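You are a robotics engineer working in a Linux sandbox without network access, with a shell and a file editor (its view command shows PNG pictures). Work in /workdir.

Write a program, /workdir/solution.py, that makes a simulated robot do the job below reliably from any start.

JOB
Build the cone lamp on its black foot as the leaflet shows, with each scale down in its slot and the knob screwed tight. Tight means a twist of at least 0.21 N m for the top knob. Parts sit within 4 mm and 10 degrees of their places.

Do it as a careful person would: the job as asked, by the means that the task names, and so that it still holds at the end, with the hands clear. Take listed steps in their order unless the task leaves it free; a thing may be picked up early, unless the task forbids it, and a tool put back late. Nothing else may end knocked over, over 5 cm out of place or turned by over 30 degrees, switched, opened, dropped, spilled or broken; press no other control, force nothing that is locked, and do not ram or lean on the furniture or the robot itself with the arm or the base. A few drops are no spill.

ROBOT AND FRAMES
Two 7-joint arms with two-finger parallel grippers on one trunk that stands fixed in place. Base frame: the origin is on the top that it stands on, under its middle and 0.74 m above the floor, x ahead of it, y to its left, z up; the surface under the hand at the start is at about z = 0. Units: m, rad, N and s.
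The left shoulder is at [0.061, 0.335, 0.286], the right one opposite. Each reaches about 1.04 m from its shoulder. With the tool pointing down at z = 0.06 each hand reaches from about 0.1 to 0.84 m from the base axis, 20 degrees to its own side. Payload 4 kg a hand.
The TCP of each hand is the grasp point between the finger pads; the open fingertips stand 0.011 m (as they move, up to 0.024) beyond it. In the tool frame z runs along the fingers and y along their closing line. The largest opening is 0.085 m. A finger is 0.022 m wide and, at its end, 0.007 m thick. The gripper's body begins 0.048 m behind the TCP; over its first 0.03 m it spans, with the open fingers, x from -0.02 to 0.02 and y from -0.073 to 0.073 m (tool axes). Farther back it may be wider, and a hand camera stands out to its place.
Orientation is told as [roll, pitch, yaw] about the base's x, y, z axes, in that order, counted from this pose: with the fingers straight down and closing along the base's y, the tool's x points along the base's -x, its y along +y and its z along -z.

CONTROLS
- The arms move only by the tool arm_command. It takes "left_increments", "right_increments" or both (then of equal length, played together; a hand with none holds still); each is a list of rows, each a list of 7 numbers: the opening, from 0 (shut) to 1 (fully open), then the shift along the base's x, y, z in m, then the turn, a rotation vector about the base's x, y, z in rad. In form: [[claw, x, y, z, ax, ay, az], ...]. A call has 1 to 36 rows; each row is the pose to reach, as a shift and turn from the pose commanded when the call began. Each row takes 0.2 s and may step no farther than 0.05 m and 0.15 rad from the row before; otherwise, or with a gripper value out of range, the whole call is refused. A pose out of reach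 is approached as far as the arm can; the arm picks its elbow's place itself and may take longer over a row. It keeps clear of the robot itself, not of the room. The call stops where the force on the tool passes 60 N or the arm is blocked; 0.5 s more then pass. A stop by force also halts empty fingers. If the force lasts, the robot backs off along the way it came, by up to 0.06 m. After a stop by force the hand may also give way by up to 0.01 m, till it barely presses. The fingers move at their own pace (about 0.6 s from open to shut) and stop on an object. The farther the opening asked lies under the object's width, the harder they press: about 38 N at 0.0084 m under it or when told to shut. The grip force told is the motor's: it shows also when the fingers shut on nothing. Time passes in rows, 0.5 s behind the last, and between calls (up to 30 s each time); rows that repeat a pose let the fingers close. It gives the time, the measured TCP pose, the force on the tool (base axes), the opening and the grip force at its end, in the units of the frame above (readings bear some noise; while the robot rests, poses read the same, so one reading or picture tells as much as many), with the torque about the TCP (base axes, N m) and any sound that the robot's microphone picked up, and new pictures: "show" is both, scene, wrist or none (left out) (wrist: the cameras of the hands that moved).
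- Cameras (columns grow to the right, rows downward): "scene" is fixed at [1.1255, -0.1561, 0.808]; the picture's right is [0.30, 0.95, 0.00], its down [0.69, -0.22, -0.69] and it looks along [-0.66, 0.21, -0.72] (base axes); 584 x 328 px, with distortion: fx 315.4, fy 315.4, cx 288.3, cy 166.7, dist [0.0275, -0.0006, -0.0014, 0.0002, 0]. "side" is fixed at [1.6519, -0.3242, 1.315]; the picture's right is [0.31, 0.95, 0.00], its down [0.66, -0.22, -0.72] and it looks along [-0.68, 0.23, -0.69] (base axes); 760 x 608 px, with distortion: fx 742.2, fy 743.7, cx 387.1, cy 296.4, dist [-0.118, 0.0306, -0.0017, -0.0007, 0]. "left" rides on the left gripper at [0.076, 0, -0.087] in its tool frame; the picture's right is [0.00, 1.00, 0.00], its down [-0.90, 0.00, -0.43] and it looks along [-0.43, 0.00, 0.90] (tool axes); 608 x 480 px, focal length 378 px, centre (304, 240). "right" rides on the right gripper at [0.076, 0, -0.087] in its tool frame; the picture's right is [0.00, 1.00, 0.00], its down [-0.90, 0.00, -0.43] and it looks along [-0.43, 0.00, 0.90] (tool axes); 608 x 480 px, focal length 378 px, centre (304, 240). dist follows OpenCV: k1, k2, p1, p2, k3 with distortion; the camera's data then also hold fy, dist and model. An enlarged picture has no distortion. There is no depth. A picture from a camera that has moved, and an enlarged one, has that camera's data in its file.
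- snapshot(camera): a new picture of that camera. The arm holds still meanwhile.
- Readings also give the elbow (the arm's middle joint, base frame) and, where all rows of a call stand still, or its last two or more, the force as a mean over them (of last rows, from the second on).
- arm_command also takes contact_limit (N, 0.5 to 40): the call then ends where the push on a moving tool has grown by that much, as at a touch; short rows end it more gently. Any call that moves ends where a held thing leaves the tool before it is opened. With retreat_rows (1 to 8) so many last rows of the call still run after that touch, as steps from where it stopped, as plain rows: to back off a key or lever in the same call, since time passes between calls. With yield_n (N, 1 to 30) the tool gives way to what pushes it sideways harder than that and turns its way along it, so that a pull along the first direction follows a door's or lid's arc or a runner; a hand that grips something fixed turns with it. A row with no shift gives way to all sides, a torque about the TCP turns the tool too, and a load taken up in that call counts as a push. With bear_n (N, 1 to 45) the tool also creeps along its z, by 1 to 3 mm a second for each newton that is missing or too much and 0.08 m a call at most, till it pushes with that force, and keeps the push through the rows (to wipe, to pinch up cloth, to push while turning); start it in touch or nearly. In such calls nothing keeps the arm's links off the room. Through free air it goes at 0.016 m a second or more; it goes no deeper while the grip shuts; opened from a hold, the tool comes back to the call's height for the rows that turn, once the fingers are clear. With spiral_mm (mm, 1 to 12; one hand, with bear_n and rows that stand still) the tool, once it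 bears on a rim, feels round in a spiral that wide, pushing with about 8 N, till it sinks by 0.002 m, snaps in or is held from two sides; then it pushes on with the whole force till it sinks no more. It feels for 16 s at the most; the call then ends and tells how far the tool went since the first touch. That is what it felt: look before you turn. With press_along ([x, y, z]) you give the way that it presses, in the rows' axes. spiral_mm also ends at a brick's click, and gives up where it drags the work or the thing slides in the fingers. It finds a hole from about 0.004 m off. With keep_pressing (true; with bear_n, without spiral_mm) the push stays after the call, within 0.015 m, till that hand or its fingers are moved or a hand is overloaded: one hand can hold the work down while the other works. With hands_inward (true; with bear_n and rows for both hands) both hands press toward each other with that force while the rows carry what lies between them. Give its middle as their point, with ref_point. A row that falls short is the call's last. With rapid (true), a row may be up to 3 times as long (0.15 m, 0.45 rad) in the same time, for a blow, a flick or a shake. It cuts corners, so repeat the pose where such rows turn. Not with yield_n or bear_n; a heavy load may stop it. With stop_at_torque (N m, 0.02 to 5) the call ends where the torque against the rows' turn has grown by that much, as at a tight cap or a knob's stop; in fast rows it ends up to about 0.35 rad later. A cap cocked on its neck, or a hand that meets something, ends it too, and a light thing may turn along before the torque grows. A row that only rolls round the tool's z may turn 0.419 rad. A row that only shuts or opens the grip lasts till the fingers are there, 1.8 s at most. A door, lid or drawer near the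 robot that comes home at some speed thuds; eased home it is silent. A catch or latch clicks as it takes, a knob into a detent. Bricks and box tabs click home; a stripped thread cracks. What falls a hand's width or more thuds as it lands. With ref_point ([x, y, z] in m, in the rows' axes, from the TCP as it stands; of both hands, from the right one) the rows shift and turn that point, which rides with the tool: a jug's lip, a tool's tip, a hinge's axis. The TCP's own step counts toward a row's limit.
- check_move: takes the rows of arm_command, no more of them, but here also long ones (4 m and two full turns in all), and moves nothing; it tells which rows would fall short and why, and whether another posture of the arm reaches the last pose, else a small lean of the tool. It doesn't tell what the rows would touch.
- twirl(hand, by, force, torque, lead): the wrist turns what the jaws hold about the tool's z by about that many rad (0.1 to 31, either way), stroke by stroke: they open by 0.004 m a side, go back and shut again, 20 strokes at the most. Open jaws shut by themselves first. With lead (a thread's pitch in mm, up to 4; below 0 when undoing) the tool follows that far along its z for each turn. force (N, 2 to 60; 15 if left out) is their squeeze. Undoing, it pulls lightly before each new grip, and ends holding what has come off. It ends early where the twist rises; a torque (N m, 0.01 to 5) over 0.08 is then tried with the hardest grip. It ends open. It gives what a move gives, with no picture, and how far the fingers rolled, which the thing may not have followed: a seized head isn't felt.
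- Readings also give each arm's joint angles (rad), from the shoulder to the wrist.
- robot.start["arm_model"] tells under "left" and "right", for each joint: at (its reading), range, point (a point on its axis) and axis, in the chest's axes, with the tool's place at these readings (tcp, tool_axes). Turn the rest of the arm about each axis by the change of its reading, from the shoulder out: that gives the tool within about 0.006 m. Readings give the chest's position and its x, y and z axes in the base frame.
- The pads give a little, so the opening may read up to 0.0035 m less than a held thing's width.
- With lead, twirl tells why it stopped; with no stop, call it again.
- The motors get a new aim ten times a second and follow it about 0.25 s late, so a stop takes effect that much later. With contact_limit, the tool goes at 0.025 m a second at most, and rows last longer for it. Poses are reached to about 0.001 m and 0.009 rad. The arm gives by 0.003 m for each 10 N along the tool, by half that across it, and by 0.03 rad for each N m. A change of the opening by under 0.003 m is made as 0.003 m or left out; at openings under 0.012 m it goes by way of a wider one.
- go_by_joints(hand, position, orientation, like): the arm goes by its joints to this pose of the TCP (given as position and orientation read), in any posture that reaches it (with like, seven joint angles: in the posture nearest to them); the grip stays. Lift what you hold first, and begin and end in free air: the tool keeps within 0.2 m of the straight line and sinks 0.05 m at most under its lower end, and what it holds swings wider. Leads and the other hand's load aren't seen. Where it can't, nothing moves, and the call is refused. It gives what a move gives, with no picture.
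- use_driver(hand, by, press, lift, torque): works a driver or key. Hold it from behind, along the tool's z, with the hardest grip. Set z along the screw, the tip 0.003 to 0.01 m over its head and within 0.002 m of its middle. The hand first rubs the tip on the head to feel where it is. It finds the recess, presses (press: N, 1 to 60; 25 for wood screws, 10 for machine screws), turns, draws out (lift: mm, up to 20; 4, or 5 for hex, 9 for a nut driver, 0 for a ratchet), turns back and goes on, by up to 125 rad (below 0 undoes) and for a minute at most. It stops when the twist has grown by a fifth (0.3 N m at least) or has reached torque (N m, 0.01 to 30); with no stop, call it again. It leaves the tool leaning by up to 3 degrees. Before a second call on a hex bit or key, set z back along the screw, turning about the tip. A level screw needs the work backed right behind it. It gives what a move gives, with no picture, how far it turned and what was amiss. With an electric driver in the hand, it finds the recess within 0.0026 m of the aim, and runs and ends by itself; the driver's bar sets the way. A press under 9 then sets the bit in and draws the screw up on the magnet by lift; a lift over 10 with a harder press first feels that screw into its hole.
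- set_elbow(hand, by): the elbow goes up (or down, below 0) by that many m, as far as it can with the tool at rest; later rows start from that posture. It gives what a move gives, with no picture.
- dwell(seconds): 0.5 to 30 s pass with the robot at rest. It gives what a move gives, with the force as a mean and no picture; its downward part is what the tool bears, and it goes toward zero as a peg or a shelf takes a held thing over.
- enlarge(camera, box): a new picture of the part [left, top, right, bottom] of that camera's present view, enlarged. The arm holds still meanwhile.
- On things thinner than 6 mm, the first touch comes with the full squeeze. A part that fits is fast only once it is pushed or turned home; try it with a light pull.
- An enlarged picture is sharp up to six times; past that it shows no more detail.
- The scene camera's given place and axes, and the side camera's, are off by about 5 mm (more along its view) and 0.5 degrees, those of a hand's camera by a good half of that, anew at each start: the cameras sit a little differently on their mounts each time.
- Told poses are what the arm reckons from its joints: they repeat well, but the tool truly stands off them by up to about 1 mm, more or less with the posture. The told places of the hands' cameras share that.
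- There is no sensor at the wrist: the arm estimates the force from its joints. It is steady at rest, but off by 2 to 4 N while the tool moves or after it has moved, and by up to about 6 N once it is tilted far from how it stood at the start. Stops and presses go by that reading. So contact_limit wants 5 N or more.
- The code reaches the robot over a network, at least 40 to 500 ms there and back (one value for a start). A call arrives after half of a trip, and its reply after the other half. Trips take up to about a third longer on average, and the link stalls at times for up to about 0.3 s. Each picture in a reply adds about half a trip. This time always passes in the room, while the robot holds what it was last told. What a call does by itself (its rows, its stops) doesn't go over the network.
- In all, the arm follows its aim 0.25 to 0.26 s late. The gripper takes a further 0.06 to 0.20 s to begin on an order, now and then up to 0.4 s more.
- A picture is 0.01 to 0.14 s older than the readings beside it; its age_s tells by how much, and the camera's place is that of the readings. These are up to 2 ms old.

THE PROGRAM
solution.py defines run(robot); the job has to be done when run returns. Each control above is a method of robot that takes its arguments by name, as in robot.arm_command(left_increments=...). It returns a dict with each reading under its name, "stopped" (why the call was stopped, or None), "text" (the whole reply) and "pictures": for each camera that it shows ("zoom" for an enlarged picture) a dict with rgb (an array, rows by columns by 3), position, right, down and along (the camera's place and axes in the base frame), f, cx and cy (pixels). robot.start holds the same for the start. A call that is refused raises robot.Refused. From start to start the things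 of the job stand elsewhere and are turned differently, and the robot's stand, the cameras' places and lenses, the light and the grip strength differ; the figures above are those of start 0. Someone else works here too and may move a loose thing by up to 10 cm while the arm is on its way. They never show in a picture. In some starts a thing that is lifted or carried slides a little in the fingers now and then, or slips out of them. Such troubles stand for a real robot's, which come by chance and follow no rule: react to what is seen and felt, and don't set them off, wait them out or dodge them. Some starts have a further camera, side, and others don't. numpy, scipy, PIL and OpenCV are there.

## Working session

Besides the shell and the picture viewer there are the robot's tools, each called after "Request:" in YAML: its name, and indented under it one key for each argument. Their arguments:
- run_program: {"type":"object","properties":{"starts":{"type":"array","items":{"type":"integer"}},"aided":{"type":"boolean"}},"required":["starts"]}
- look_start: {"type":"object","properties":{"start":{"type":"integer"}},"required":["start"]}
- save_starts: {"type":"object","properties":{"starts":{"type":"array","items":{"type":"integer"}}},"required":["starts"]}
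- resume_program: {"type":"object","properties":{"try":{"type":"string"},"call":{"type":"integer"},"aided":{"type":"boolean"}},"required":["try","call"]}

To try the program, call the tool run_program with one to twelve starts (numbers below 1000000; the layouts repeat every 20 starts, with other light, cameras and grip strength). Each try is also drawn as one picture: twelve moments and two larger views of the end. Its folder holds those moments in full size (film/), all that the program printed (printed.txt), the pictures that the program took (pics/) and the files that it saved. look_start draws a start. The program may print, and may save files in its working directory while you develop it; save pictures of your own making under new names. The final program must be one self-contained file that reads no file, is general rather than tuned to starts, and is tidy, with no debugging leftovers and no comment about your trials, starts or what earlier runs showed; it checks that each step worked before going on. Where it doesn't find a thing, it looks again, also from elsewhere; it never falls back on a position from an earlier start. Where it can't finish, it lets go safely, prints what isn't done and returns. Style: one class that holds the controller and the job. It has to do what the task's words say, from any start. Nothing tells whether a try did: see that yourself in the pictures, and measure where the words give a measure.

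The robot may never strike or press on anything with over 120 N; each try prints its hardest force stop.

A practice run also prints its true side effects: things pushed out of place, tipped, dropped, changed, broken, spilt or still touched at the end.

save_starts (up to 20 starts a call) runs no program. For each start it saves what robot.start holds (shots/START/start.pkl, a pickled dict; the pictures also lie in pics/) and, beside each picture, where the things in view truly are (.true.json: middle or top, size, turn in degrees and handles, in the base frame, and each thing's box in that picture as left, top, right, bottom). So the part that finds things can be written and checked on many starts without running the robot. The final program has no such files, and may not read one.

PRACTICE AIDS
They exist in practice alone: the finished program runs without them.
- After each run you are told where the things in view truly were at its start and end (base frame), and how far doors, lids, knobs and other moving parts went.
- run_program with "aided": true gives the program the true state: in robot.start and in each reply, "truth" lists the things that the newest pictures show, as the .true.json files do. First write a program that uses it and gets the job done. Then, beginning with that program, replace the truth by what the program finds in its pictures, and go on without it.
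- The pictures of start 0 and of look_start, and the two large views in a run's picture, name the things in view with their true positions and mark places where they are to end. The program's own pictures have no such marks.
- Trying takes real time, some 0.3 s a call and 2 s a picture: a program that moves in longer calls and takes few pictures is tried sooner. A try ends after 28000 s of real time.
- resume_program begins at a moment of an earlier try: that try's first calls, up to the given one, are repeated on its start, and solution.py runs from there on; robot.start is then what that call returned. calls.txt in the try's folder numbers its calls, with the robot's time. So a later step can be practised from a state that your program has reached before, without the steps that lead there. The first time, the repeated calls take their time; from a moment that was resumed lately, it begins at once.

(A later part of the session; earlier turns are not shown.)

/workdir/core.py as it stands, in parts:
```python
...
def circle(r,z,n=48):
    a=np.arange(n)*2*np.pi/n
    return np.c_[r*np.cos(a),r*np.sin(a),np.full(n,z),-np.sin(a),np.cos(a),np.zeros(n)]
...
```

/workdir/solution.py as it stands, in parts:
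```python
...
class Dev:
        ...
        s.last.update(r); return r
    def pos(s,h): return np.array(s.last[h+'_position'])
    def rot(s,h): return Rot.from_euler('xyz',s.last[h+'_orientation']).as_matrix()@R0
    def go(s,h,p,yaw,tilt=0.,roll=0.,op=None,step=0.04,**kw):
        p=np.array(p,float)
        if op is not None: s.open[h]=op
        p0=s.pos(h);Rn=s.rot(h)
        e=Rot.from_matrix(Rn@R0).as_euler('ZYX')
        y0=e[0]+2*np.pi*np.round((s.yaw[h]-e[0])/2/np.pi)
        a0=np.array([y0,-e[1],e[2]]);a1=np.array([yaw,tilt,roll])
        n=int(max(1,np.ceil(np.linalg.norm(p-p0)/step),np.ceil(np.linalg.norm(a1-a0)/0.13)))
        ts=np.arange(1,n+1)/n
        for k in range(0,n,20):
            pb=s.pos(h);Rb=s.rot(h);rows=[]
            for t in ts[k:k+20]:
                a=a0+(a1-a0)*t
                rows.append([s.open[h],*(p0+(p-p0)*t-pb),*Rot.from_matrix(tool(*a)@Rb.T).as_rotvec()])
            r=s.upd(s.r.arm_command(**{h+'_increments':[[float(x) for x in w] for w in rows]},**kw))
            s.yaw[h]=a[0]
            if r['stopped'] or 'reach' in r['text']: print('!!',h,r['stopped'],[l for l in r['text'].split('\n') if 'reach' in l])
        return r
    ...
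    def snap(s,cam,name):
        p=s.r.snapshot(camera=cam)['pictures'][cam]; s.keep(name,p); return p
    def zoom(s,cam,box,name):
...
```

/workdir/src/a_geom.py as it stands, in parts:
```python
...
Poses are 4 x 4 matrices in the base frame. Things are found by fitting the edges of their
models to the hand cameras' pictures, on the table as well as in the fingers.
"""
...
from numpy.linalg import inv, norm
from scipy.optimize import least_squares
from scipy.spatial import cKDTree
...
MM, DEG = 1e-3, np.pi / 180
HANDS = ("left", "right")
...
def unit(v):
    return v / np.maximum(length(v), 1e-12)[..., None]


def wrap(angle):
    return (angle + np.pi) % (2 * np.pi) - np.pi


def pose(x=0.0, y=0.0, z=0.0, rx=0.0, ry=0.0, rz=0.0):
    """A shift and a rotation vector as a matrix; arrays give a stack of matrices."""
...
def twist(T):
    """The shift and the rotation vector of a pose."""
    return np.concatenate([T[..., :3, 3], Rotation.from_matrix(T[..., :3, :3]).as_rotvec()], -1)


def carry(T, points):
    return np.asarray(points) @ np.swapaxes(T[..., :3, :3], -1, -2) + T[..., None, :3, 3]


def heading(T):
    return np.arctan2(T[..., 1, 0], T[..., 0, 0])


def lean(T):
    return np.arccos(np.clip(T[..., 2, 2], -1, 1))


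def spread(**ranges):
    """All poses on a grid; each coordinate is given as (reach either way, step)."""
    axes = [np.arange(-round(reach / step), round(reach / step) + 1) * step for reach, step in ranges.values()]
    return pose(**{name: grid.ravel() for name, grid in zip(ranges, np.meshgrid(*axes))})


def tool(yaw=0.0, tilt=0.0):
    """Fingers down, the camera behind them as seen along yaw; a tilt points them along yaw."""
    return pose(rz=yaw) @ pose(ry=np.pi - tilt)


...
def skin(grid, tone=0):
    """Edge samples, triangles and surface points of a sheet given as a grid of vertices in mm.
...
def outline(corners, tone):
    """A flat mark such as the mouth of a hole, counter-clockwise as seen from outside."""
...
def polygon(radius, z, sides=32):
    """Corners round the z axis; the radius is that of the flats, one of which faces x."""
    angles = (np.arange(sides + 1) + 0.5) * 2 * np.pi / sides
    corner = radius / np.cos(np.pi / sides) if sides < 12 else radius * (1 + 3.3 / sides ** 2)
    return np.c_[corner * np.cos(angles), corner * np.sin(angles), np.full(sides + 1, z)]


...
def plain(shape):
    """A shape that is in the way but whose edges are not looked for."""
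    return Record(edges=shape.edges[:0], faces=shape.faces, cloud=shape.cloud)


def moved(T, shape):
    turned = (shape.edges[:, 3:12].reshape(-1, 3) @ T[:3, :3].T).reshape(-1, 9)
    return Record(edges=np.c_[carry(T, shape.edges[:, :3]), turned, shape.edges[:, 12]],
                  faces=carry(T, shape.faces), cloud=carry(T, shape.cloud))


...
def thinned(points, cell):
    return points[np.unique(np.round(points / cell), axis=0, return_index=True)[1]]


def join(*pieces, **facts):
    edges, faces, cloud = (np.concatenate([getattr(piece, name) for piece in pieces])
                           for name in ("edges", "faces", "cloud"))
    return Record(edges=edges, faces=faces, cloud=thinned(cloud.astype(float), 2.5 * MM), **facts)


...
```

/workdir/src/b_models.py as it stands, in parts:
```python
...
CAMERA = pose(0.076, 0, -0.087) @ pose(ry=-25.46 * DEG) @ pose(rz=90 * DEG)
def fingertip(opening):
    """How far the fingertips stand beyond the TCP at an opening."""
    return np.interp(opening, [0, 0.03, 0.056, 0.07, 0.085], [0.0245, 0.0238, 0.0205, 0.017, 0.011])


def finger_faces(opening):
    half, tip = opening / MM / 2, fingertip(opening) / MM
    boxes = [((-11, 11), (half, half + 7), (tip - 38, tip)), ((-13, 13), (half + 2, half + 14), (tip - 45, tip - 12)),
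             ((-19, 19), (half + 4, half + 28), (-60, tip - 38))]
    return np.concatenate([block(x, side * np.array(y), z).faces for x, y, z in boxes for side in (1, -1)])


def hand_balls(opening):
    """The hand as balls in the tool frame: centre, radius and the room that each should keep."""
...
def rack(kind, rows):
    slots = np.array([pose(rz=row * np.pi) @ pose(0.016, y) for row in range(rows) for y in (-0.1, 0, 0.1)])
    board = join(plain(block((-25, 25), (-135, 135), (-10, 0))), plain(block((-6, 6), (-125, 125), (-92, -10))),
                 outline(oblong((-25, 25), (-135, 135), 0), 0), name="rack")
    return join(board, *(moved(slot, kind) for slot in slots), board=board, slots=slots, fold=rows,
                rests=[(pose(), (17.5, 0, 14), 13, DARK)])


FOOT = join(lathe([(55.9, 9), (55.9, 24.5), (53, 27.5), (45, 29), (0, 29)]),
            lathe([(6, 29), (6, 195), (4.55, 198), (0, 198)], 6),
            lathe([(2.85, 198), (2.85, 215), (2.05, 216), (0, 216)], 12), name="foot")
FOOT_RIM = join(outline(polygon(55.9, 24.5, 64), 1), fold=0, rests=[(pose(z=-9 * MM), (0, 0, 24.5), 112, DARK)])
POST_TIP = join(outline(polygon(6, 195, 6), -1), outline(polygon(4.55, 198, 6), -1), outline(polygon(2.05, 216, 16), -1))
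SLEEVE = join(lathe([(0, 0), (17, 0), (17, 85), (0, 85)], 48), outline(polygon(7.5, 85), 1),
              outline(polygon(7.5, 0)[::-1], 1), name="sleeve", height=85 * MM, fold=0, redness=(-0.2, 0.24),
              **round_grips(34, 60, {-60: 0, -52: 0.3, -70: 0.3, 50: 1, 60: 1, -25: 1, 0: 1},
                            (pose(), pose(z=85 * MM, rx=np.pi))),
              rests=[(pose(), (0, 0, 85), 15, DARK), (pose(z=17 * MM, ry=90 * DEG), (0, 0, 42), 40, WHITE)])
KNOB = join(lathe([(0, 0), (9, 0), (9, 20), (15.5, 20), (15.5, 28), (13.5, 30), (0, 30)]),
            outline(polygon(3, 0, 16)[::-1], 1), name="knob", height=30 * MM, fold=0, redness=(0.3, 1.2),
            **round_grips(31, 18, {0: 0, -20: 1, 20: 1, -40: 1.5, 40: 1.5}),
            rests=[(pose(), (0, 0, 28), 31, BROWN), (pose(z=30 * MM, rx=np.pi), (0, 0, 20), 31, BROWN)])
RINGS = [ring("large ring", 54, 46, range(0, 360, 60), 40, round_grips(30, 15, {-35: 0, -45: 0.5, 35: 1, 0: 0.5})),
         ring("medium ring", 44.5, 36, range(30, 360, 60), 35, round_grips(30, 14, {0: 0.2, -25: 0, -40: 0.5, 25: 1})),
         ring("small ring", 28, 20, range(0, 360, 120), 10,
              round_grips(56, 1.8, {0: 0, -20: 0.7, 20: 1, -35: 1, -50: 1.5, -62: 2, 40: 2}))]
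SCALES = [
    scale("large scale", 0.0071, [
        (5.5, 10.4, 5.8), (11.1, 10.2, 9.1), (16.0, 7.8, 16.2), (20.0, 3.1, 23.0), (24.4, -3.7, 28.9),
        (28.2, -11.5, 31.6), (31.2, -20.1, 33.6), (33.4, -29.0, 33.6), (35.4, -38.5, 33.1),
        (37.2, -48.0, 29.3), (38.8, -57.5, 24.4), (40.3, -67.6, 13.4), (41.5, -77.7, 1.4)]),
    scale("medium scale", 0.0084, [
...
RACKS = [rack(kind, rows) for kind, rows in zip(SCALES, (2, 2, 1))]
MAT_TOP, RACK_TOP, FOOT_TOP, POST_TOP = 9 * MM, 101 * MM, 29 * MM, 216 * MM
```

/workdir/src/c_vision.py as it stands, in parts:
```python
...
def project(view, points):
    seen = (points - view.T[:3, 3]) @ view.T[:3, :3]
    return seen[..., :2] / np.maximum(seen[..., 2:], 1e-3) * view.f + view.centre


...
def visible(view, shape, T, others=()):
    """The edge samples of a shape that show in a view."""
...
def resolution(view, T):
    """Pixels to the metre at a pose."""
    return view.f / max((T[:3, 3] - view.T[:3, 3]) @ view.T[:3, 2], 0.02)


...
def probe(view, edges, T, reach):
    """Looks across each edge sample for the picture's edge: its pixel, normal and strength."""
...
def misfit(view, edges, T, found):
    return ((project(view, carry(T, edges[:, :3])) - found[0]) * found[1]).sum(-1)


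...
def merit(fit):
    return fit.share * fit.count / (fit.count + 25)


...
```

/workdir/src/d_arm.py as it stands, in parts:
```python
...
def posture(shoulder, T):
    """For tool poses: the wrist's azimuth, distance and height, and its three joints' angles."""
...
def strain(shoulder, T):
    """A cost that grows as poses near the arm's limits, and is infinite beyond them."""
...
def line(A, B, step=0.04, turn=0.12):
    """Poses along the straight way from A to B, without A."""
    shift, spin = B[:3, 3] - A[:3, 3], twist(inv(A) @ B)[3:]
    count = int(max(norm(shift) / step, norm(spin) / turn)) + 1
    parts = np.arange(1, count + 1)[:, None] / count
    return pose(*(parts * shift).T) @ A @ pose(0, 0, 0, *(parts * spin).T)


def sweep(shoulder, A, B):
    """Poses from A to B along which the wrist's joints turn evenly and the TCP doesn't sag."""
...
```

```bash
cd /workdir && cat > src/e_job.py <<'EOF'


# ---------------------------------------------------------------- the controller and the job

WIDEST, PLAY, SAFE_HEIGHT = 85 * MM, 11 * MM, 0.25
OVERVIEWS = [(0, 0.33, 0.22, 170), (0, 0.56, 0.05, 140), (1, 0.66, -0.16, -170)]
SECOND_VIEWS = [(1, 0.47, -0.15, -135), (0, 0.42, 0.12, 135), (0, 0.62, 0.2, 180), (1, 0.68, 0.0, -150)]
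POST_VIEWS = [(135, -25, 0.52), (50, -25, 0.42), (135, -45, 0.39), (215, -30, 0.39), (270, -15, 0.39)]
RESTING = (0.01, 0.01, 0.005, 0.07, 0.07, 0.2)


class Lamp:
    """The controller and the job. A step that fails raises RuntimeError."""

    def __init__(self, robot):
        self.robot, self.readings = robot, dict(robot.start)
        self.hands = [Record(name=name, side=side, shoulder=np.array([0.0605, side * 0.3354, 0.2857]),
                             mount=pose(), opening=WIDEST, load=None, hold=None, post=None)
                      for name, side in zip(HANDS, (1, -1))]
        for hand in self.hands:
            hand.aim, hand.trust = self.tcp(hand), 1
        self.things, self.kit = [], pose()

    # ------------------------------------------------------------ moving

    def call(self, control, **arguments):
        reply = getattr(self.robot, control)(**arguments)
        self.readings.update(reply)
        for hand in self.hands:
            if hand.load:
                hand.load.T = self.tcp(hand) @ hand.hold
        return reply

    def tcp(self, hand):
        T = pose(*self.readings[f"{hand.name}_position"])
        T[:3, :3] = Rotation.from_euler("xyz", self.readings[f"{hand.name}_orientation"]).as_matrix()
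        return T @ tool()

    def width(self, hand):
        return self.readings[f"{hand.name}_opening"]

    def move(self, hand, poses, **options):
        """Plays poses and tells whether they ran to their end.

        Rows count from the commanded pose, which no reading tells: it is tracked here, and drawn
        toward the readings after moves through free air.
        """
        for chunk in np.array_split(poses, len(poses) // (37 if options else 17) + 1):
            turns = Rotation.from_matrix(chunk[:, :3, :3] @ hand.aim[:3, :3].T).as_rotvec()
            rows = np.c_[np.full(len(chunk), hand.opening / WIDEST), chunk[:, :3, 3] - hand.aim[:3, 3], turns]
            reply = self.call("arm_command", **{f"{hand.name}_increments": rows.tolist()}, **options)
            miss = twist(inv(chunk[-1]) @ self.tcp(hand))
            if reply["stopped"] or "bear_n" in options or norm(miss[:3]) > 8 * MM:
                hand.aim, hand.trust = self.tcp(hand), 1
                return False
            hand.trust = min(hand.trust + (not options), 8)
            hand.aim = chunk[-1] @ pose(*(miss * (not options) / hand.trust))
        return True

    def feel(self, hand, goal, limit=8, step=4 * MM):
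        """Goes straight to a pose unless something is touched on the way."""
        return self.move(hand, line(hand.aim, goal, step, 0.03), contact_limit=limit)

    def set_fingers(self, hand, opening):
        hand.opening, aim, trust = float(np.clip(opening, 0, WIDEST)), hand.aim, hand.trust
        if self.move(hand, np.array([aim, aim])):
            hand.aim, hand.trust = aim, trust

    def travel(self, hand, goal, opening=None):
        """Goes to a pose through free air: straight if it is near, else over everything."""
        for other in self.hands:
            if other is not hand and not other.load:
                self.park(other)
        self.go(hand, goal, opening)

    def park(self, hand):
        home = pose(0.42, hand.side * 0.42, 0.4) @ tool(hand.side * 170 * DEG)
        if norm(home[:3, 3] - hand.aim[:3, 3]) > 0.03:
            self.go(hand, home)

    def go(self, hand, goal, opening=None):
        start, tree = hand.aim, self.obstacles(hand.load)
        opening = hand.opening if opening is None else opening
        balls = [self.balls(hand, width) for width in (hand.opening, opening)]
        direct = np.concatenate([[start], line(start, goal, 0.015, 0.06)])
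        efforts = self.effort(hand, direct, np.vstack(balls), tree)
        if len(direct) < 9 and efforts.max() <= min(efforts[[0, -1]].max(), 4) + 0.5:
            legs = [(direct[1:], opening)]
        else:
            first, last = (self.risen(hand, T, b, tree) for T, b in zip((start, goal), balls))
            legs = [(line(start, first, 0.03), hand.opening),
                    (np.concatenate([sweep(hand.shoulder, first, last), line(last, goal, 0.025)]), opening)]
        for poses, hand.opening in legs:
            if not self.move(hand, poses):
                raise RuntimeError(f"the {hand.name} hand was stopped on its way")

    def risen(self, hand, T, balls, tree):
        """The pose over T in which the hand and its load pass over everything."""
        outward = unit(np.r_[T[:2, 3] - hand.shoulder[:2], 0])
        choices = []
        for angle, shift in itertools.product((0, 10, -10, 20, 30, 40), (0, -0.05, 0.05)):
            top = pose(*(T[:3, 3] + shift * outward), *(np.cross(outward, (0, 0, 1)) * angle * DEG))
            top[:3, :3] = top[:3, :3] @ T[:3, :3]
            top[2, 3] += max(SAFE_HEIGHT - (carry(top, balls[:, :3])[:, 2] - balls[:, 3]).min(), 0)
            efforts = self.effort(hand, line(T, top, 0.015, 0.06), balls, tree)
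            choices.append((np.minimum(efforts, 100).sum() / 3 + abs(angle) / 20 + abs(shift) * 10, top))
        return min(choices, key=lambda choice: choice[0])[1]

    # ------------------------------------------------------------ room

    def floor(self, points):
        on_mat = (np.abs(carry(inv(self.kit), points)[..., :2]) < (0.42, 0.172)).all(-1)
        return MAT_TOP * on_mat

    def obstacles(self, without=None, extra=()):
        clouds = [carry(thing.T, thing.shape.cloud) for thing in (*self.things, *extra) if thing is not without]
        return cKDTree(np.concatenate([np.zeros((1, 3)), *clouds]), balanced_tree=False, compact_nodes=False)

    @staticmethod
    def balls(hand, opening):
        if not hand.load:
            return hand_balls(opening)
        points = carry(hand.hold, thinned(hand.load.shape.cloud, 8 * MM))
        return np.vstack([hand_balls(hand.load.shape.width), np.c_[points, np.tile([0, 6 * MM], (len(points), 1))]])

    def effort(self, hand, tools, balls, tree):
        """For each tool pose, a cost for straining the arm and for coming close to things."""
        cost = strain(hand.shoulder, tools)
        centres = carry(tools[np.isfinite(cost)], balls[:, :3])
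        gaps = centres[..., 2] - self.floor(centres)
        for size in np.unique(balls[:, 3] + balls[:, 4]):
            alike = balls[:, 3] + balls[:, 4] == size
            gaps[:, alike] = np.minimum(gaps[:, alike], tree.query(centres[:, alike], distance_upper_bound=size)[0])
        crowding = np.maximum(1 - (gaps - balls[:, 3]) / balls[:, 4], 0).max(-1, initial=0)
        cost[np.isfinite(cost)] += 5 * crowding ** 2 + 50 * (crowding > 1)
        return cost

    def plans(self, part, goals, rise, extra=()):
        """For each goal, the cheapest way to take a part and bring it down there from rise above."""
        grips, costs = (np.array(column) for column in zip(*part.shape.grips))
        grasps, balls = part.T @ grips, hand_balls(part.shape.width + PLAY)
        everything, others, there = self.obstacles(None, extra), self.obstacles(part, extra), self.obstacles(part)
        lifts = [np.tile([0, 0, 0.045], (len(grips), 1))]
        if not part.seat:
            lifts.append(-0.075 * unit(grasps[:, :3, 2] * (1, 1, 0)) + (0, 0, 0.012))
        ways = np.array([[k * lift + (0, 0, up) for k, up in ((0, 0), (0.3, 0), (0.6, 0), (1, 0), (1, 0.03), (1, 0.06))]
                         for lift in lifts])
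        load = carry(part.T, thinned(part.shape.cloud, 8 * MM))
        gaps = others.query(load + ways[:, 1:, :, None], distance_upper_bound=5 * MM)[0].min((1, 3))
        scraping = np.where(gaps < 2 * MM, 50, gaps < 5 * MM) * (not part.seat) + np.arange(len(lifts))[:, None]
        best = [Record(cost=np.inf) for _ in goals]
        for hand in self.hands:
            taking = self.effort(hand, pose(*np.moveaxis(ways[:, :4], -1, 0)) @ grasps, balls, everything).max(1)
            taking += scraping + costs + 0.1 * np.abs(posture(hand.shoulder, grasps)[:, 0])
            fit = np.argsort(taking.min(0))[:50]
            tools = pose(z=np.array([0, 0.5, 1]) * rise)[:, None, None] @ goals[:, None] @ grips[fit]
            totals = self.effort(hand, tools, balls, there).max(0) + taking.min(0)[fit]
            totals += 0.1 * np.abs(posture(hand.shoulder, tools[0])[..., 3:] - (0, 1.2, 0)).sum(-1)
            for k, (goal, row) in enumerate(zip(goals, totals)):
                grip = fit[row.argmin()]
                if row.min() < best[k].cost:
                    best[k] = Record(cost=row.min(), hand=hand, grip=grips[grip], goal=goal, index=k,
                                     lift=lifts[taking[:, grip].argmin()][grip])
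        return best

    def plan(self, part, goals, rise, extra=()):
        return min(self.plans(part, goals, rise, extra), key=lambda plan: plan.cost)

    # ------------------------------------------------------------ looking

    def look(self, hand, *things, margin=12 * MM):
        """A picture from a hand's camera: all of it, or enlarged round some things."""
        if things:
            eye = Record(T=self.tcp(hand) @ CAMERA @ hand.mount, f=378.0, centre=np.array([304, 240]))
            pixels = project(eye, np.concatenate([carry(thing.T, thing.shape.cloud) for thing in things]))
            border = margin * resolution(eye, things[0].T)
            low = np.clip(pixels.min(0) - border, 0, (508, 400))
            high = np.clip(pixels.max(0) + border, low + (100, 80), (608, 480))
            picture = self.call("enlarge", camera=hand.name, box=[int(v) for v in (*low, *high)])["pictures"]["zoom"]
        else:
            picture = self.call("snapshot", camera=hand.name)["pictures"][hand.name]
        told = pose(*picture["position"])
        told[:3, :3] = Rotation.from_matrix(np.c_[picture["right"], picture["down"], picture["along"]]).as_matrix()
        return Record(rgb=picture["rgb"], hand=hand, told=told, T=told @ hand.mount, f=picture["f"], slopes={},
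                      centre=np.array([picture["cx"], picture["cy"]]) - 0.5,
                      root=cv2.GaussianBlur(np.sqrt(picture["rgb"].astype(np.float32) + 8), (0, 0), 0.8),
                      fingers=carry(self.tcp(hand), finger_faces(self.width(hand))))

    def station(self, hand, x, y, z, yaw, tilt=-25):
        """Puts a hand's camera at a place; with this tilt it looks straight down."""
        T = tool(yaw * DEG, tilt * DEG)
        self.travel(hand, pose(*((x, y, z) - (T @ CAMERA)[:3, 3])) @ T, WIDEST)

    def overviews(self, stations):
        views = []
        for index, x, y, yaw in stations:
            self.station(self.hands[index], x, y, 0.52, yaw)
            views.append(self.look(self.hands[index]))
        return views

    def screens(self, *without):
        return [carry(thing.T, thing.shape.faces) for thing in self.things if not any(thing is w for w in without)]

    def add(self, shape, T, seat=None):
        self.things.append(Record(shape=shape, T=T, seat=seat))
        return self.things[-1]

    def calibrate(self, hand):
        """Looks down the post from several sides, to find it and how the camera sits on the hand."""
        views = []
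        for yaw, tilt, height in POST_VIEWS:
            self.station(hand, *self.foot.T[:2, 3], height, hand.side * yaw, tilt)
            views.append(self.look(hand, self.foot))
        post, unknowns = self.foot.T, np.zeros(10)
        for reach, turn in ((0.012, 30 * DEG), (0.002, 0)):
            sightings = []
            for view, (shape, height, step) in itertools.product(views, ((FOOT_RIM, 0.0245, 1.5 * MM),
                                                                         (POST_TIP, 0.198, 0.4 * MM))):
                view.T, tip = view.told @ hand.mount, shape is POST_TIP
                guesses = post @ spread(x=(reach, step), y=(reach, step), rz=(turn * tip, 10 * DEG))
                fit = locate(shape, post, [view], guesses, (0.01, 0.01, 0.01, 1e-4, 1e-4, 0.1 if tip else 1e-4), step)
                if fit.share > 0.4:
                    sightings.append(Record(seen=inv(view.T) @ fit.T @ pose(z=height), told=view.told, height=height,
                                            tip=tip, yaw=heading(inv(self.foot.T) @ fit.T)))
            if min(sum(s.tip == tip for s in sightings) for tip in (True, False)) < 3:
                raise RuntimeError("the post doesn't show clearly")
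            unknowns[9] = np.angle(sum(np.exp(6j * s.yaw) for s in sightings if s.tip)) / 6
            unknowns = least_squares(self.post_errors, unknowns, x_scale=1e-3, loss="soft_l1", args=(sightings,)).x
            hand.mount, post = pose(*unknowns[:6]), self.foot.T @ pose(*unknowns[6:9], rz=unknowns[9])
        hand.post = self.foot.T = pose(*post[:2, 3], rz=heading(post))

    def post_errors(self, unknowns, sightings):
        mount, post = pose(*unknowns[:6]), self.foot.T @ pose(*unknowns[6:9], rz=unknowns[9])
        errors = [*(unknowns[:3] / (4 * MM)), *(unknowns[3:6] / 0.007), unknowns[8] / (0.3 * MM)]
        for s in sightings:
            due = inv(s.told @ mount) @ post @ pose(z=s.height)
            a, b = due[:3, 3], s.seen[:3, 3]
            errors += [*((unit(a) - unit(b)) * norm(a) / (0.2 * MM)),
                       wrap(6 * heading(inv(s.seen) @ due)) / 0.024 if s.tip else (norm(a) - norm(b)) / (0.5 * MM)]
        return errors

    def find(self, shape, views, level, give, without=None):
        """Searches the views for a shape, and new ones from elsewhere if they don't show it."""
        for stations in ([], SECOND_VIEWS[:2], SECOND_VIEWS[2:]):
            views += self.overviews(stations)
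            fit = detect(shape, views, level, give, self.screens(without))
            if merit(fit) > 0.4:
                return fit.T
        raise RuntimeError(f"the {shape.name} was not found")

    def survey(self):
        """Finds the foot, the racks with their scales, and the loose parts."""
        views = self.overviews(OVERVIEWS)
        rim = self.find(FOOT_RIM, views, MAT_TOP, (0.01, 0.01, 1e-3, 1e-4, 1e-4, 1e-4))
        self.foot = self.add(FOOT, pose(*rim[:2, 3]))
        for hand in self.hands[::-1]:
            self.calibrate(hand)
            self.station(hand, *self.foot.T[:2, 3], 0.52, hand.side * 135)
            views.append(self.look(hand))
        for view in views:
            view.T = view.told @ view.hand.mount
        self.racks, self.scales, give = [], [], (0.01, 0.01, 1e-3, 0.003, 0.003, 0.1)
        for shape, kind in zip(RACKS, SCALES):
            T = self.find(shape, views, RACK_TOP, give)
            T = max((refine(shape, T @ pose(y=y), views, give, 4 * MM, self.screens()) for y in (0, -0.1, 0.1)),
                    key=merit).T
            self.racks.append(self.add(shape.board, pose(*T[:2, 3], RACK_TOP, rz=heading(T))))
            self.scales.append([self.add(kind, self.racks[-1].T @ slot, self.racks[-1]) for slot in shape.slots])
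        along = unit(self.racks[0].T[:3, 3] - self.racks[1].T[:3, 3])
        self.kit = pose(*(self.racks[0].T[:2, 3] + self.racks[1].T[:2, 3]) / 2, rz=np.arctan2(along[1], along[0]))
        self.add(LEAFLET, self.kit)
        *self.rings, self.sleeve, self.knob = (self.add(shape, self.find(shape, views, MAT_TOP / 2, RESTING))
                                               for shape in (*RINGS, SLEEVE, KNOB))

    def inspect(self, hand, part):
        """Looks closely at a part that is about to be taken, and tells whether it is there."""
        views, screens = [self.look(hand, part)], self.screens(part)
        if part.seat:
            fit = locate(part.shape, part.T, views, part.T @ spread(x=(4 * MM, MM), y=(4 * MM, MM)),
                         (0.003, 0.003, 0.0005, 0.02, 0.04, 0.03), MM, screens)
        else:
            guesses = spread(x=(6 * MM, 1.5 * MM), y=(6 * MM, 1.5 * MM), z=(6 * MM, 3 * MM)) @ part.T
            fit = locate(part.shape, part.T, views, guesses, RESTING, 1.5 * MM, screens)
        if merit(fit) > 0.35:
            part.T = fit.T
        return merit(fit) > 0.35

    def search(self, part):
        """Finds a part that is not where it was."""
        x, y = part.T[:2, 3]
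        hand = self.hands[int(y < 0)]
        outward = np.arctan2(y - hand.shoulder[1], x - hand.shoulder[0]) / DEG
        self.station(hand, x, y, 0.42, outward + 180)
        part.T = self.find(part.shape, [self.look(hand)], MAT_TOP / 2, RESTING, part)

    def measure_hold(self, hand, view):
        """Finds how the load sits in the fingers now."""
        part, tcp = hand.load, self.tcp(hand)
        pads = pose(z=fingertip(part.shape.width) - 6 * MM)
        shape, T, screens = moved(inv(pads) @ hand.hold, part.shape), tcp @ pads, self.screens(part)
        kept = refine(shape, T, [view], (0.001, 0.001, 0.001, 0.01, 0.02, 0.01), 1.5 * MM, screens)
        guesses = T @ spread(x=(8 * MM, MM), z=(8 * MM, 2 * MM), ry=(0.3, 0.03))
        slid = locate(shape, T, [view], guesses, (0.003, 0.001, 0.003, 0.02, 0.1, 0.02), MM, screens)
        fit = slid if slid.share > kept.share + 0.08 else kept
        if merit(fit) < 0.3:
            raise RuntimeError(f"the {part.shape.name} doesn't show in the fingers")
        hand.hold = inv(tcp) @ fit.T @ inv(pads) @ hand.hold
        part.T = tcp @ hand.hold

    # ------------------------------------------------------------ handling

    def take(self, part, goals, rise):
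        """Picks a part up in a way that suits one of the goals, and gives that plan."""
        for _ in range(6):
            plan = self.plan(part, goals, rise)
            if plan.cost > 40:
                raise RuntimeError(f"there is no way to bring the {part.shape.name} to its place")
            hand, lift, expected = plan.hand, pose(*plan.lift), part.T
            self.travel(hand, lift @ part.T @ plan.grip, part.shape.width + PLAY)
            if not self.inspect(hand, part):
                self.search(part)
                continue
            if norm(part.T[:3, 3] - expected[:3, 3]) > 8 * MM or lean(inv(expected) @ part.T) > 0.1:
                continue
            grasp = part.T @ plan.grip
            self.move(hand, line(hand.aim, lift @ grasp, 0.01, 0.05))
            self.feel(hand, grasp)
            if norm(self.tcp(hand)[:3, 3] - grasp[:3, 3]) < 4 * MM and self.grip(hand, part):
                self.feel(hand, pose(z=12 * MM) @ hand.aim, 30)
                self.move(hand, line(hand.aim, lift @ grasp, 0.01, 0.05))
                return plan
            self.set_fingers(hand, part.shape.width + PLAY)
            self.move(hand, line(hand.aim, lift @ grasp, 0.01, 0.05))
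        raise RuntimeError(f"the {part.shape.name} could not be taken")

    def grip(self, hand, part):
        """Shuts the fingers, and tells whether the part is between them."""
        self.set_fingers(hand, part.shape.width - 10 * MM)
        if not -4.5 * MM < self.width(hand) - part.shape.width < 2 * MM:
            return False
        hold = inv(self.tcp(hand)) @ part.T
        hand.load, hand.hold, part.seat = part, hold, None
        return True

    def release(self, hand, rise=0.05):
        """Eases off, lets go and draws back."""
        part = hand.load
        self.move(hand, np.array([self.tcp(hand)]), contact_limit=30)
        hand.load = None
        self.set_fingers(hand, part.shape.width + PLAY)
        self.feel(hand, pose(z=15 * MM) @ hand.aim, 15)
        self.move(hand, line(hand.aim, pose(z=rise - 15 * MM) @ hand.aim, 0.015))

    def lower(self, hand, goal, entry, limit):
        """Brings the load down to a goal through a mouth that it meets at entry above it."""
        part, final = hand.load, goal @ inv(hand.hold)
        for shift in ((0, 0), (1, 0), (-1, 0), (0, 1), (0, -1), (1, 1), (-1, -1), (1, -1), (-1, 1)):
            aside = pose(*(goal[:3, :2] @ shift * 1.3 * MM))
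            self.move(hand, line(hand.aim, aside @ pose(z=entry + 3 * MM) @ final, 0.008, 0.04))
            if self.feel(hand, aside @ pose(z=entry - 4 * MM) @ final, 8, 1.5 * MM):
                self.feel(hand, pose(z=3 * MM) @ final, limit)
                self.feel(hand, pose(z=-2.5 * MM) @ final, 8, 1.5 * MM)
            if part.T[2, 3] - goal[2, 3] < 2 * MM:
                return
            self.feel(hand, pose(z=goal[2, 3] + entry + 3 * MM - part.T[2, 3]) @ hand.aim, 30)
        raise RuntimeError(f"the {part.shape.name} doesn't go in")

    # ------------------------------------------------------------ the steps of the leaflet

    def thread(self, part, height):
        """Puts the sleeve or a ring on the post, down to a height."""
        turns = np.arange(6) * 60 * DEG if part.shape.fold else np.arange(24) * 15 * DEG
        places, rise = pose(z=height, rz=turns), POST_TOP + 0.012 - height
        if part.shape is SLEEVE:
            places = np.concatenate([places, places @ pose(z=SLEEVE.height, rx=np.pi)])
        plan = self.take(part, self.foot.T @ places, rise)
        hand, goal = plan.hand, plan.hand.post @ places[plan.index]
        self.travel(hand, pose(z=rise) @ goal @ inv(hand.hold))
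        self.measure_hold(hand, self.look(hand, part))
        self.lower(hand, goal, HEX_TOP - height, 25)
        self.release(hand, 0.04)
        part.T, part.seat = goal, self.foot

    def check_ring(self, hand, ring, *things):
        view = self.look(hand, ring, *things, margin=6 * MM)
        fit = locate(ring.shape, ring.T, [view], ring.T @ spread(rz=(0.12, 0.015)),
                     (0.0007, 0.0007, 0.0003, 0.003, 0.003, 0.05), MM, self.screens(ring))
        if merit(fit) > 0.3:
            ring.T = fit.T
        return view

    def insert(self, scale, ring, slot):
        """Brings a scale from its rack into a slot of a ring."""
        hand = self.take(scale, np.array([ring.T @ slot]), 0.02).hand
        self.travel(hand, ring.T @ slot @ pose(z=0.02) @ inv(hand.hold))
        self.measure_hold(hand, self.check_ring(hand, ring, scale))
        self.lower(hand, ring.T @ slot, 9.5 * MM, 15)
        self.release(hand)
        self.set_fingers(hand, WIDEST)
        scale.T, scale.seat = ring.T @ slot, ring
        view = self.check_ring(hand, ring, scale)
        fit = refine(scale.shape, ring.T @ slot, [view], (0.001, 0.001, 0.003, 0.03, 0.05, 0.03), 2 * MM,
                     self.screens(scale))
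        scale.T = fit.T

    def shift_scale(self, scale, rack, vacant):
        """Moves a scale that can't be brought to the lamp as it stands to an empty slot of its rack."""
        plan = self.take(scale, np.array(vacant), 0.02)
        hand = plan.hand
        self.travel(hand, plan.goal @ pose(z=0.02) @ inv(hand.hold))
        self.measure_hold(hand, self.look(hand, scale))
        self.lower(hand, plan.goal, 9.5 * MM, 15)
        self.release(hand)
        scale.T, scale.seat = plan.goal, rack

    def fill(self, ring, scales):
        """Puts a size of scales into their ring."""
        slots, vacant = list(ring.shape.slots), []
        while slots:
            waiting = [scale for scale in scales if scale.seat is not ring]
            costs = np.minimum([[plan.cost for plan in self.plans(scale, ring.T @ np.array(slots), 0.02)]
                                for scale in waiting], 100)
            k, slot = min(zip(*linear_sum_assignment(costs)), key=lambda pair: costs[pair])
            scale, place = waiting[k], waiting[k].T
            if costs[k, slot] > 40:
                self.shift_scale(scale, scale.seat, vacant[:2])
            else:
                self.insert(scale, ring, slots.pop(slot))
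                vacant.append(place)

    def screw_knob(self):
        places, rise = pose(z=POST_TOP - 2 * MM, rz=np.arange(24) * 15 * DEG), 0.015
        plan = self.take(self.knob, self.foot.T @ places, rise)
        hand, goal = plan.hand, plan.hand.post @ places[plan.index]
        self.travel(hand, pose(z=rise) @ goal @ inv(hand.hold))
        self.measure_hold(hand, self.look(hand, self.knob))
        self.move(hand, line(hand.aim, pose(z=5 * MM) @ goal @ inv(hand.hold), 0.008, 0.04))
        self.feel(hand, pose(z=-4 * MM) @ goal @ inv(hand.hold), 6, MM)
        hand.load = None
        for _ in range(8):
            reply = self.call("twirl", hand=hand.name, by=31, torque=0.3, lead=1)
            if "twist" in reply["text"] and self.tcp(hand)[2, 3] < hand.aim[2, 3] - 0.012:
                break
        hand.aim, hand.trust, hand.opening = self.tcp(hand), 1, KNOB.width + PLAY
        self.move(hand, line(hand.aim, pose(z=0.05) @ hand.aim, 0.01))

    def build(self):
        self.survey()
        height = FOOT_TOP
        self.thread(self.sleeve, height)
        height += SLEEVE.height
        for ring, scales in zip(self.rings, self.scales):
            self.thread(ring, height)
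            height += ring.shape.height
            self.fill(ring, scales)
        self.screw_knob()
        for hand in self.hands:
            self.park(hand)
EOF
python - <<'EOF'
import re
p='src/a_geom.py';s=open(p).read()
s=s.replace("from scipy.optimize import least_squares","from scipy.optimize import least_squares, linear_sum_assignment")
open(p,'w').write(s)
p='src/b_models.py';s=open(p).read()
s=s.replace("MAT_TOP, RACK_TOP, FOOT_TOP, POST_TOP = 9 * MM, 101 * MM, 29 * MM, 216 * MM",
"""LEAFLET = join(plain(skin([[(x, y, z) for x in (-240, 340)] for y, z in ((-185, 0), (-268, 255))])), name="leaflet")
MAT_TOP, RACK_TOP, FOOT_TOP, HEX_TOP, POST_TOP = 9 * MM, 101 * MM, 29 * MM, 198 * MM, 216 * MM""")
s=s.replace("FOOT_RIM = join(outline(polygon(55.9, 24.5, 64), 1), fold=0, rests","FOOT_RIM = join(outline(polygon(55.9, 24.5, 64), 1), name=\"foot\", fold=0,\n                rests")
s=s.replace("board=board, slots=slots, fold=rows,\n","board=board, slots=slots, fold=rows,\n                name=f\"rack of {kind.name}s\",").replace(',                rests=[(pose(), (17.5',', rests=[(pose(), (17.5')
open(p,'w').write(s)
EOF
cat > src/z_run.py <<'EOF'


def run(robot):
    cv2.setNumThreads(1)
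    Lamp(robot).build()
EOF
cat > dev.py <<'EOF'


# ======== DEV
import time, traceback, pickle, os
from PIL import Image
np.set_printoptions(precision=1, suppress=True, linewidth=200)
LOG = None
def log(*a):
    print(*a, file=LOG, flush=True)
def six(T): return np.r_[twist(T)[:3] * 1000, twist(T)[3:] / DEG]
def where(T): return f"{(T[:3,3]*1000).round(1)} yaw {heading(T)/DEG:.1f} lean {lean(T)/DEG:.1f}"
def draw(v, shape, T, im, others=()):
    E = visible(v, shape, T, others)
    if len(E) < 1: return
    f = probe(v, E, T, 2); e = misfit(v, E, T, f); ok = (np.abs(e) < 1.2) & (f[2] > .3)
    for u, o in zip(project(v, carry(T, E[:, :3])), ok): cv2.circle(im, (int(u[0]*16), int(u[1]*16)), 14, (0,255,0) if o else (255,0,255), -1, cv2.LINE_AA, 4)
_refine, _locate, _detect = refine, locate, detect
DEPTH = [0]
def _wrap(f, tag):
    def g(shape, *a, **k):
        DEPTH[0] += 1
        try: r = f(shape, *a, **k)
        finally: DEPTH[0] -= 1
        if DEPTH[0] == 0 and LOG and shape is not POST_TIP and not (shape is FOOT_RIM and tag != 'detect'):
            views = a[0] if tag == 'detect' else a[1]
            d = where(r.T) if tag == 'detect' else six(inv(a[0]) @ r.T)
            log(f"    {tag} {getattr(shape,'name','held')} v{views[-1].n} {d} share {r.share:.2f} n {r.count}")
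            others = a[-1] if isinstance(a[-1], list) else ()
            for v in views:
                if not hasattr(v, 'im'): v.im = (255*(v.rgb/255.)**(1/1.4)).astype(np.uint8)
                if tag != 'locate' or hasattr(shape, 'name'):
                    draw(v, shape, r.T, v.im, others)
                Image.fromarray(v.im).save(f'v{v.n}.jpg', quality=88)
        return r
    return g
refine, locate, detect = _wrap(_refine, 'refine'), _wrap(_locate, 'locate'), _wrap(_detect, 'detect')
class Dev(Lamp):
    calls = 0; nv = 0
    def call(self, control, **k):
        r = Lamp.call(self, control, **k); self.calls += 1
        extra = [l for l in r['text'].split('\n') if l.strip() and not l.startswith(('left_', 'right_', 'chest', 't:'))]
        if control not in ('snapshot', 'enlarge') and (r.get('stopped') or extra): log(f"      #{self.calls} {control} stopped={r.get('stopped')} {extra}")
        return r
    def look(self, hand, *things, **k):
        v = Lamp.look(self, hand, *things, **k); self.nv += 1; v.n = self.nv
        pickle.dump(dict(rgb=v.rgb, T=v.T, told=v.told, f=v.f, centre=v.centre, fingers=v.fingers, tcp=self.tcp(hand), hand=hand.name, hold=hand.hold if hand.load else None,
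                         things=[(t.shape.name, t.T) for t in self.things]), open(f'v{v.n}.pkl', 'wb'))
        return v
    def feel(self, hand, goal, *a, **k):
        r = Lamp.feel(self, hand, goal, *a, **k); T = self.tcp(hand)
        log(f"    feel #{self.calls} {r} off {(T[:3,3]-goal[:3,3])*1000} F {np.array(self.readings[hand.name+'_force'])} M {np.array(self.readings[hand.name+'_wrist_torque'])*10}")
        return r
    def grip(self, hand, part):
        r = Lamp.grip(self, hand, part)
        log(f"    grip {r} w {self.width(hand)*1000:.1f} f {self.readings[hand.name+'_finger_force']} F {np.array(self.readings[hand.name+'_force'])}")
        return r
    def plan(self, part, *a, **k):
        p = Lamp.plan(self, part, *a, **k)
        if p.cost < np.inf: log(f"   plan {part.shape.name} at {where(part.T)}: {p.hand.name} cost {p.cost:.1f} tool lean {180-lean(part.T@p.grip)/DEG:.0f} lift {p.lift*1000} posture {posture(p.hand.shoulder, part.T@p.grip)[3:]} -> {posture(p.hand.shoulder, p.goal@p.grip)[3:]}")
        else: log(f"   plan {part.shape.name} at {where(part.T)}: none")
        return p
    def calibrate(self, hand):
        Lamp.calibrate(self, hand); log(f"  cal {hand.name} mount {twist(hand.mount)*1000} post {where(hand.post)}")
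def _step(name):
    def g(self, *a, **k):
        log(f"{name} {a[0].shape.name if a and hasattr(a[0],'shape') and hasattr(a[0].shape,'name') else ''} #{self.calls} t={self.readings['t']:.0f} cpu={time.process_time()-self.cpu:.0f}")
        return getattr(Lamp, name)(self, *a, **k)
    setattr(Dev, name, g)
for _n in STEPS: _step(_n)
def run(robot):
    global LOG
    cv2.setNumThreads(1); LOG = open('log.txt', 'w')
    d = Dev(robot); d.cpu = time.process_time()
    try: MAIN(d)
    except Exception: log(traceback.format_exc()); print('EXC', traceback.format_exc().strip().split('\n')[-1])
    log(f"end #{d.calls} t={d.readings['t']:.0f} cpu={time.process_time()-d.cpu:.0f}")
EOF
cat > build.sh <<'EOF'
#!/bin/bash
# build.sh [final | MAINFILE]
cd /workdir
if [ "$1" = final ]; then cat src/[a-z]_*.py > solution.py; else
{ cat src/[a-y]_*.py; echo; echo "STEPS=[n for n in 'survey thread insert shift_scale screw_knob search tidy set_aside hand_over recover review'.split() if hasattr(Lamp,n)]"; echo "def MAIN(d): d.build()"; cat dev.py; [ -n "$1" ] && cat $1; } > solution.py; fi
python -c "import solution"
EOF
chmod +x build.sh; ./build.sh
python - <<'EOF'
from solution import *
S=np.array([0.0605,0.3354,0.2857])
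for side in (1,-1):
  for yaw,tilt,h in POST_VIEWS:
    T=tool(side*yaw*DEG,tilt*DEG);T=pose(*((.4384,-.028,h)-(T@CAMERA)[:3,3]))@T
    print(side,yaw,tilt,strain(S*[1,side,1],T),posture(S*[1,side,1],T).round(2).tolist())
  T=pose(0.42, side * 0.42, 0.4) @ tool(side * 170 * DEG);print('home',strain(S*[1,side,1],T))
for i,x,y,yaw in OVERVIEWS+SECOND_VIEWS:
    side=1-2*i;T=tool(yaw*DEG,-25*DEG);T=pose(*((x,y,.52)-(T@CAMERA)[:3,3]))@T;print(i,x,y,strain(S*[1,side,1],T))
for side,p in((1,[0.4293, 0.1647, 0.3072]),(-1,[0.4411, -0.1278, 0.3059])): print(posture(S*[1,side,1],pose(*p)@tool()).round(2).tolist())
EOF
```

```text
1 135 -25 0.0 [-0.76, 0.36, 0.4, -0.01, 1.09, 0.03]
1 50 -25 0.0 [-0.46, 0.54, 0.3, -0.42, 1.53, 1.85]
1 135 -45 inf [-0.75, 0.31, 0.21, -0.32, 0.07, 0.34]
1 215 -30 0.41122202996418966 [-1.11, 0.52, 0.26, 0.53, 1.37, -1.86]
1 270 -15 0.6491700667792976 [-0.92, 0.62, 0.3, 0.16, 1.82, -2.47]
home 0.0
-1 135 -25 0.0 [0.63, 0.33, 0.4, 0.07, 1.09, -0.17]
-1 50 -25 0.0 [0.36, 0.52, 0.3, 0.41, 1.53, -1.96]
-1 135 -45 inf [0.61, 0.28, 0.21, 1.14, 0.14, -1.26]
-1 215 -30 0.2580551225550025 [1.05, 0.47, 0.26, -0.55, 1.28, 1.85]
-1 270 -15 0.27266120200095134 [0.86, 0.58, 0.3, -0.17, 1.68, 2.43]
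home 0.0
0 0.33 0.22 0.6534602936890657
0 0.56 0.05 0.0
1 0.66 -0.16 0.0
1 0.47 -0.15 0.0
0 0.42 0.12 0.0
0 0.62 0.2 0.0
1 0.68 0.0 0.0
[-0.43, 0.41, 0.33, 0.0, 1.32, 2.71]
[0.5, 0.43, 0.33, 0.0, 1.34, -2.64]
```

```bash
cd /workdir && sed -i 's/(135, -45, 0.39)/(135, -30, 0.39)/' src/e_job.py && ./build.sh
```

```text
(no output)
```

Request:
run_program:
  starts: [0]

```text
start 0: the program ran to its end; ended at 212 s after 116 calls; force stops 0; side effects: lamp large ring is still touched; picture: runs/011_start0/film.png
truly, at the start (base frame, m): light sleeve middle [0.453, 0.088, 0.052], turned -139.0 degrees; large lamp ring middle [0.622, -0.077, 0.029], turned 141.0 degrees; large veneer scale middle [0.743, -0.135, 0.069], turned 135.0 degrees; large veneer scale middle [0.673, -0.206, 0.069], turned 135.0 degrees; large veneer scale middle [0.602, -0.277, 0.069], turned 135.0 degrees; large veneer scale middle [0.791, -0.183, 0.069], turned -45.0 degrees; large veneer scale middle [0.72, -0.253, 0.069], turned -45.0 degrees; large veneer scale middle [0.65, -0.324, 0.069], turned -45.0 degrees; medium lamp ring middle [0.482, -0.194, 0.027], turned -125.0 degrees; medium veneer scale middle [0.28, 0.328, 0.078], turned 135.0 degrees; medium veneer scale middle [0.209, 0.258, 0.078], turned 135.0 degrees; medium veneer scale middle [0.138, 0.187, 0.078], turned 135.0 degrees; medium veneer scale middle [0.335, 0.273, 0.078], turned -45.0 degrees; medium veneer scale middle [0.265, 0.202, 0.078], turned -45.0 degrees; medium veneer scale middle [0.194, 0.131, 0.078], turned -45.0 degrees; small lamp ring middle [0.545, 0.146, 0.014], turned -18.0 degrees
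truly, at the end (base frame, m): light sleeve middle [0.438, -0.028, 0.072], turned -144.0 degrees; large lamp ring middle [0.438, -0.028, 0.217], turned 165.0 degrees; large veneer scale middle [0.743, -0.135, 0.069], turned 135.0 degrees; large veneer scale middle [0.673, -0.206, 0.069], turned 135.0 degrees; large veneer scale middle [0.602, -0.277, 0.069], turned 135.0 degrees; large veneer scale middle [0.791, -0.183, 0.069], turned -45.0 degrees; large veneer scale middle [0.72, -0.253, 0.069], turned -45.0 degrees; large veneer scale middle [0.65, -0.324, 0.069], turned -45.0 degrees; medium lamp ring middle [0.481, -0.194, 0.027], turned -125.0 degrees; medium veneer scale middle [0.28, 0.328, 0.078], turned 135.0 degrees; medium veneer scale middle [0.209, 0.258, 0.078], turned 135.0 degrees; medium veneer scale middle [0.138, 0.187, 0.078], turned 135.0 degrees; medium veneer scale middle [0.335, 0.273, 0.078], turned -45.0 degrees; medium veneer scale middle [0.264, 0.202, 0.078], turned -45.0 degrees; medium veneer scale middle [0.194, 0.131, 0.078], turned -45.0 degrees; small lamp ring middle [0.545, 0.146, 0.014], turned -18.0 degrees
EXC RuntimeError: the large ring doesn't go in
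```

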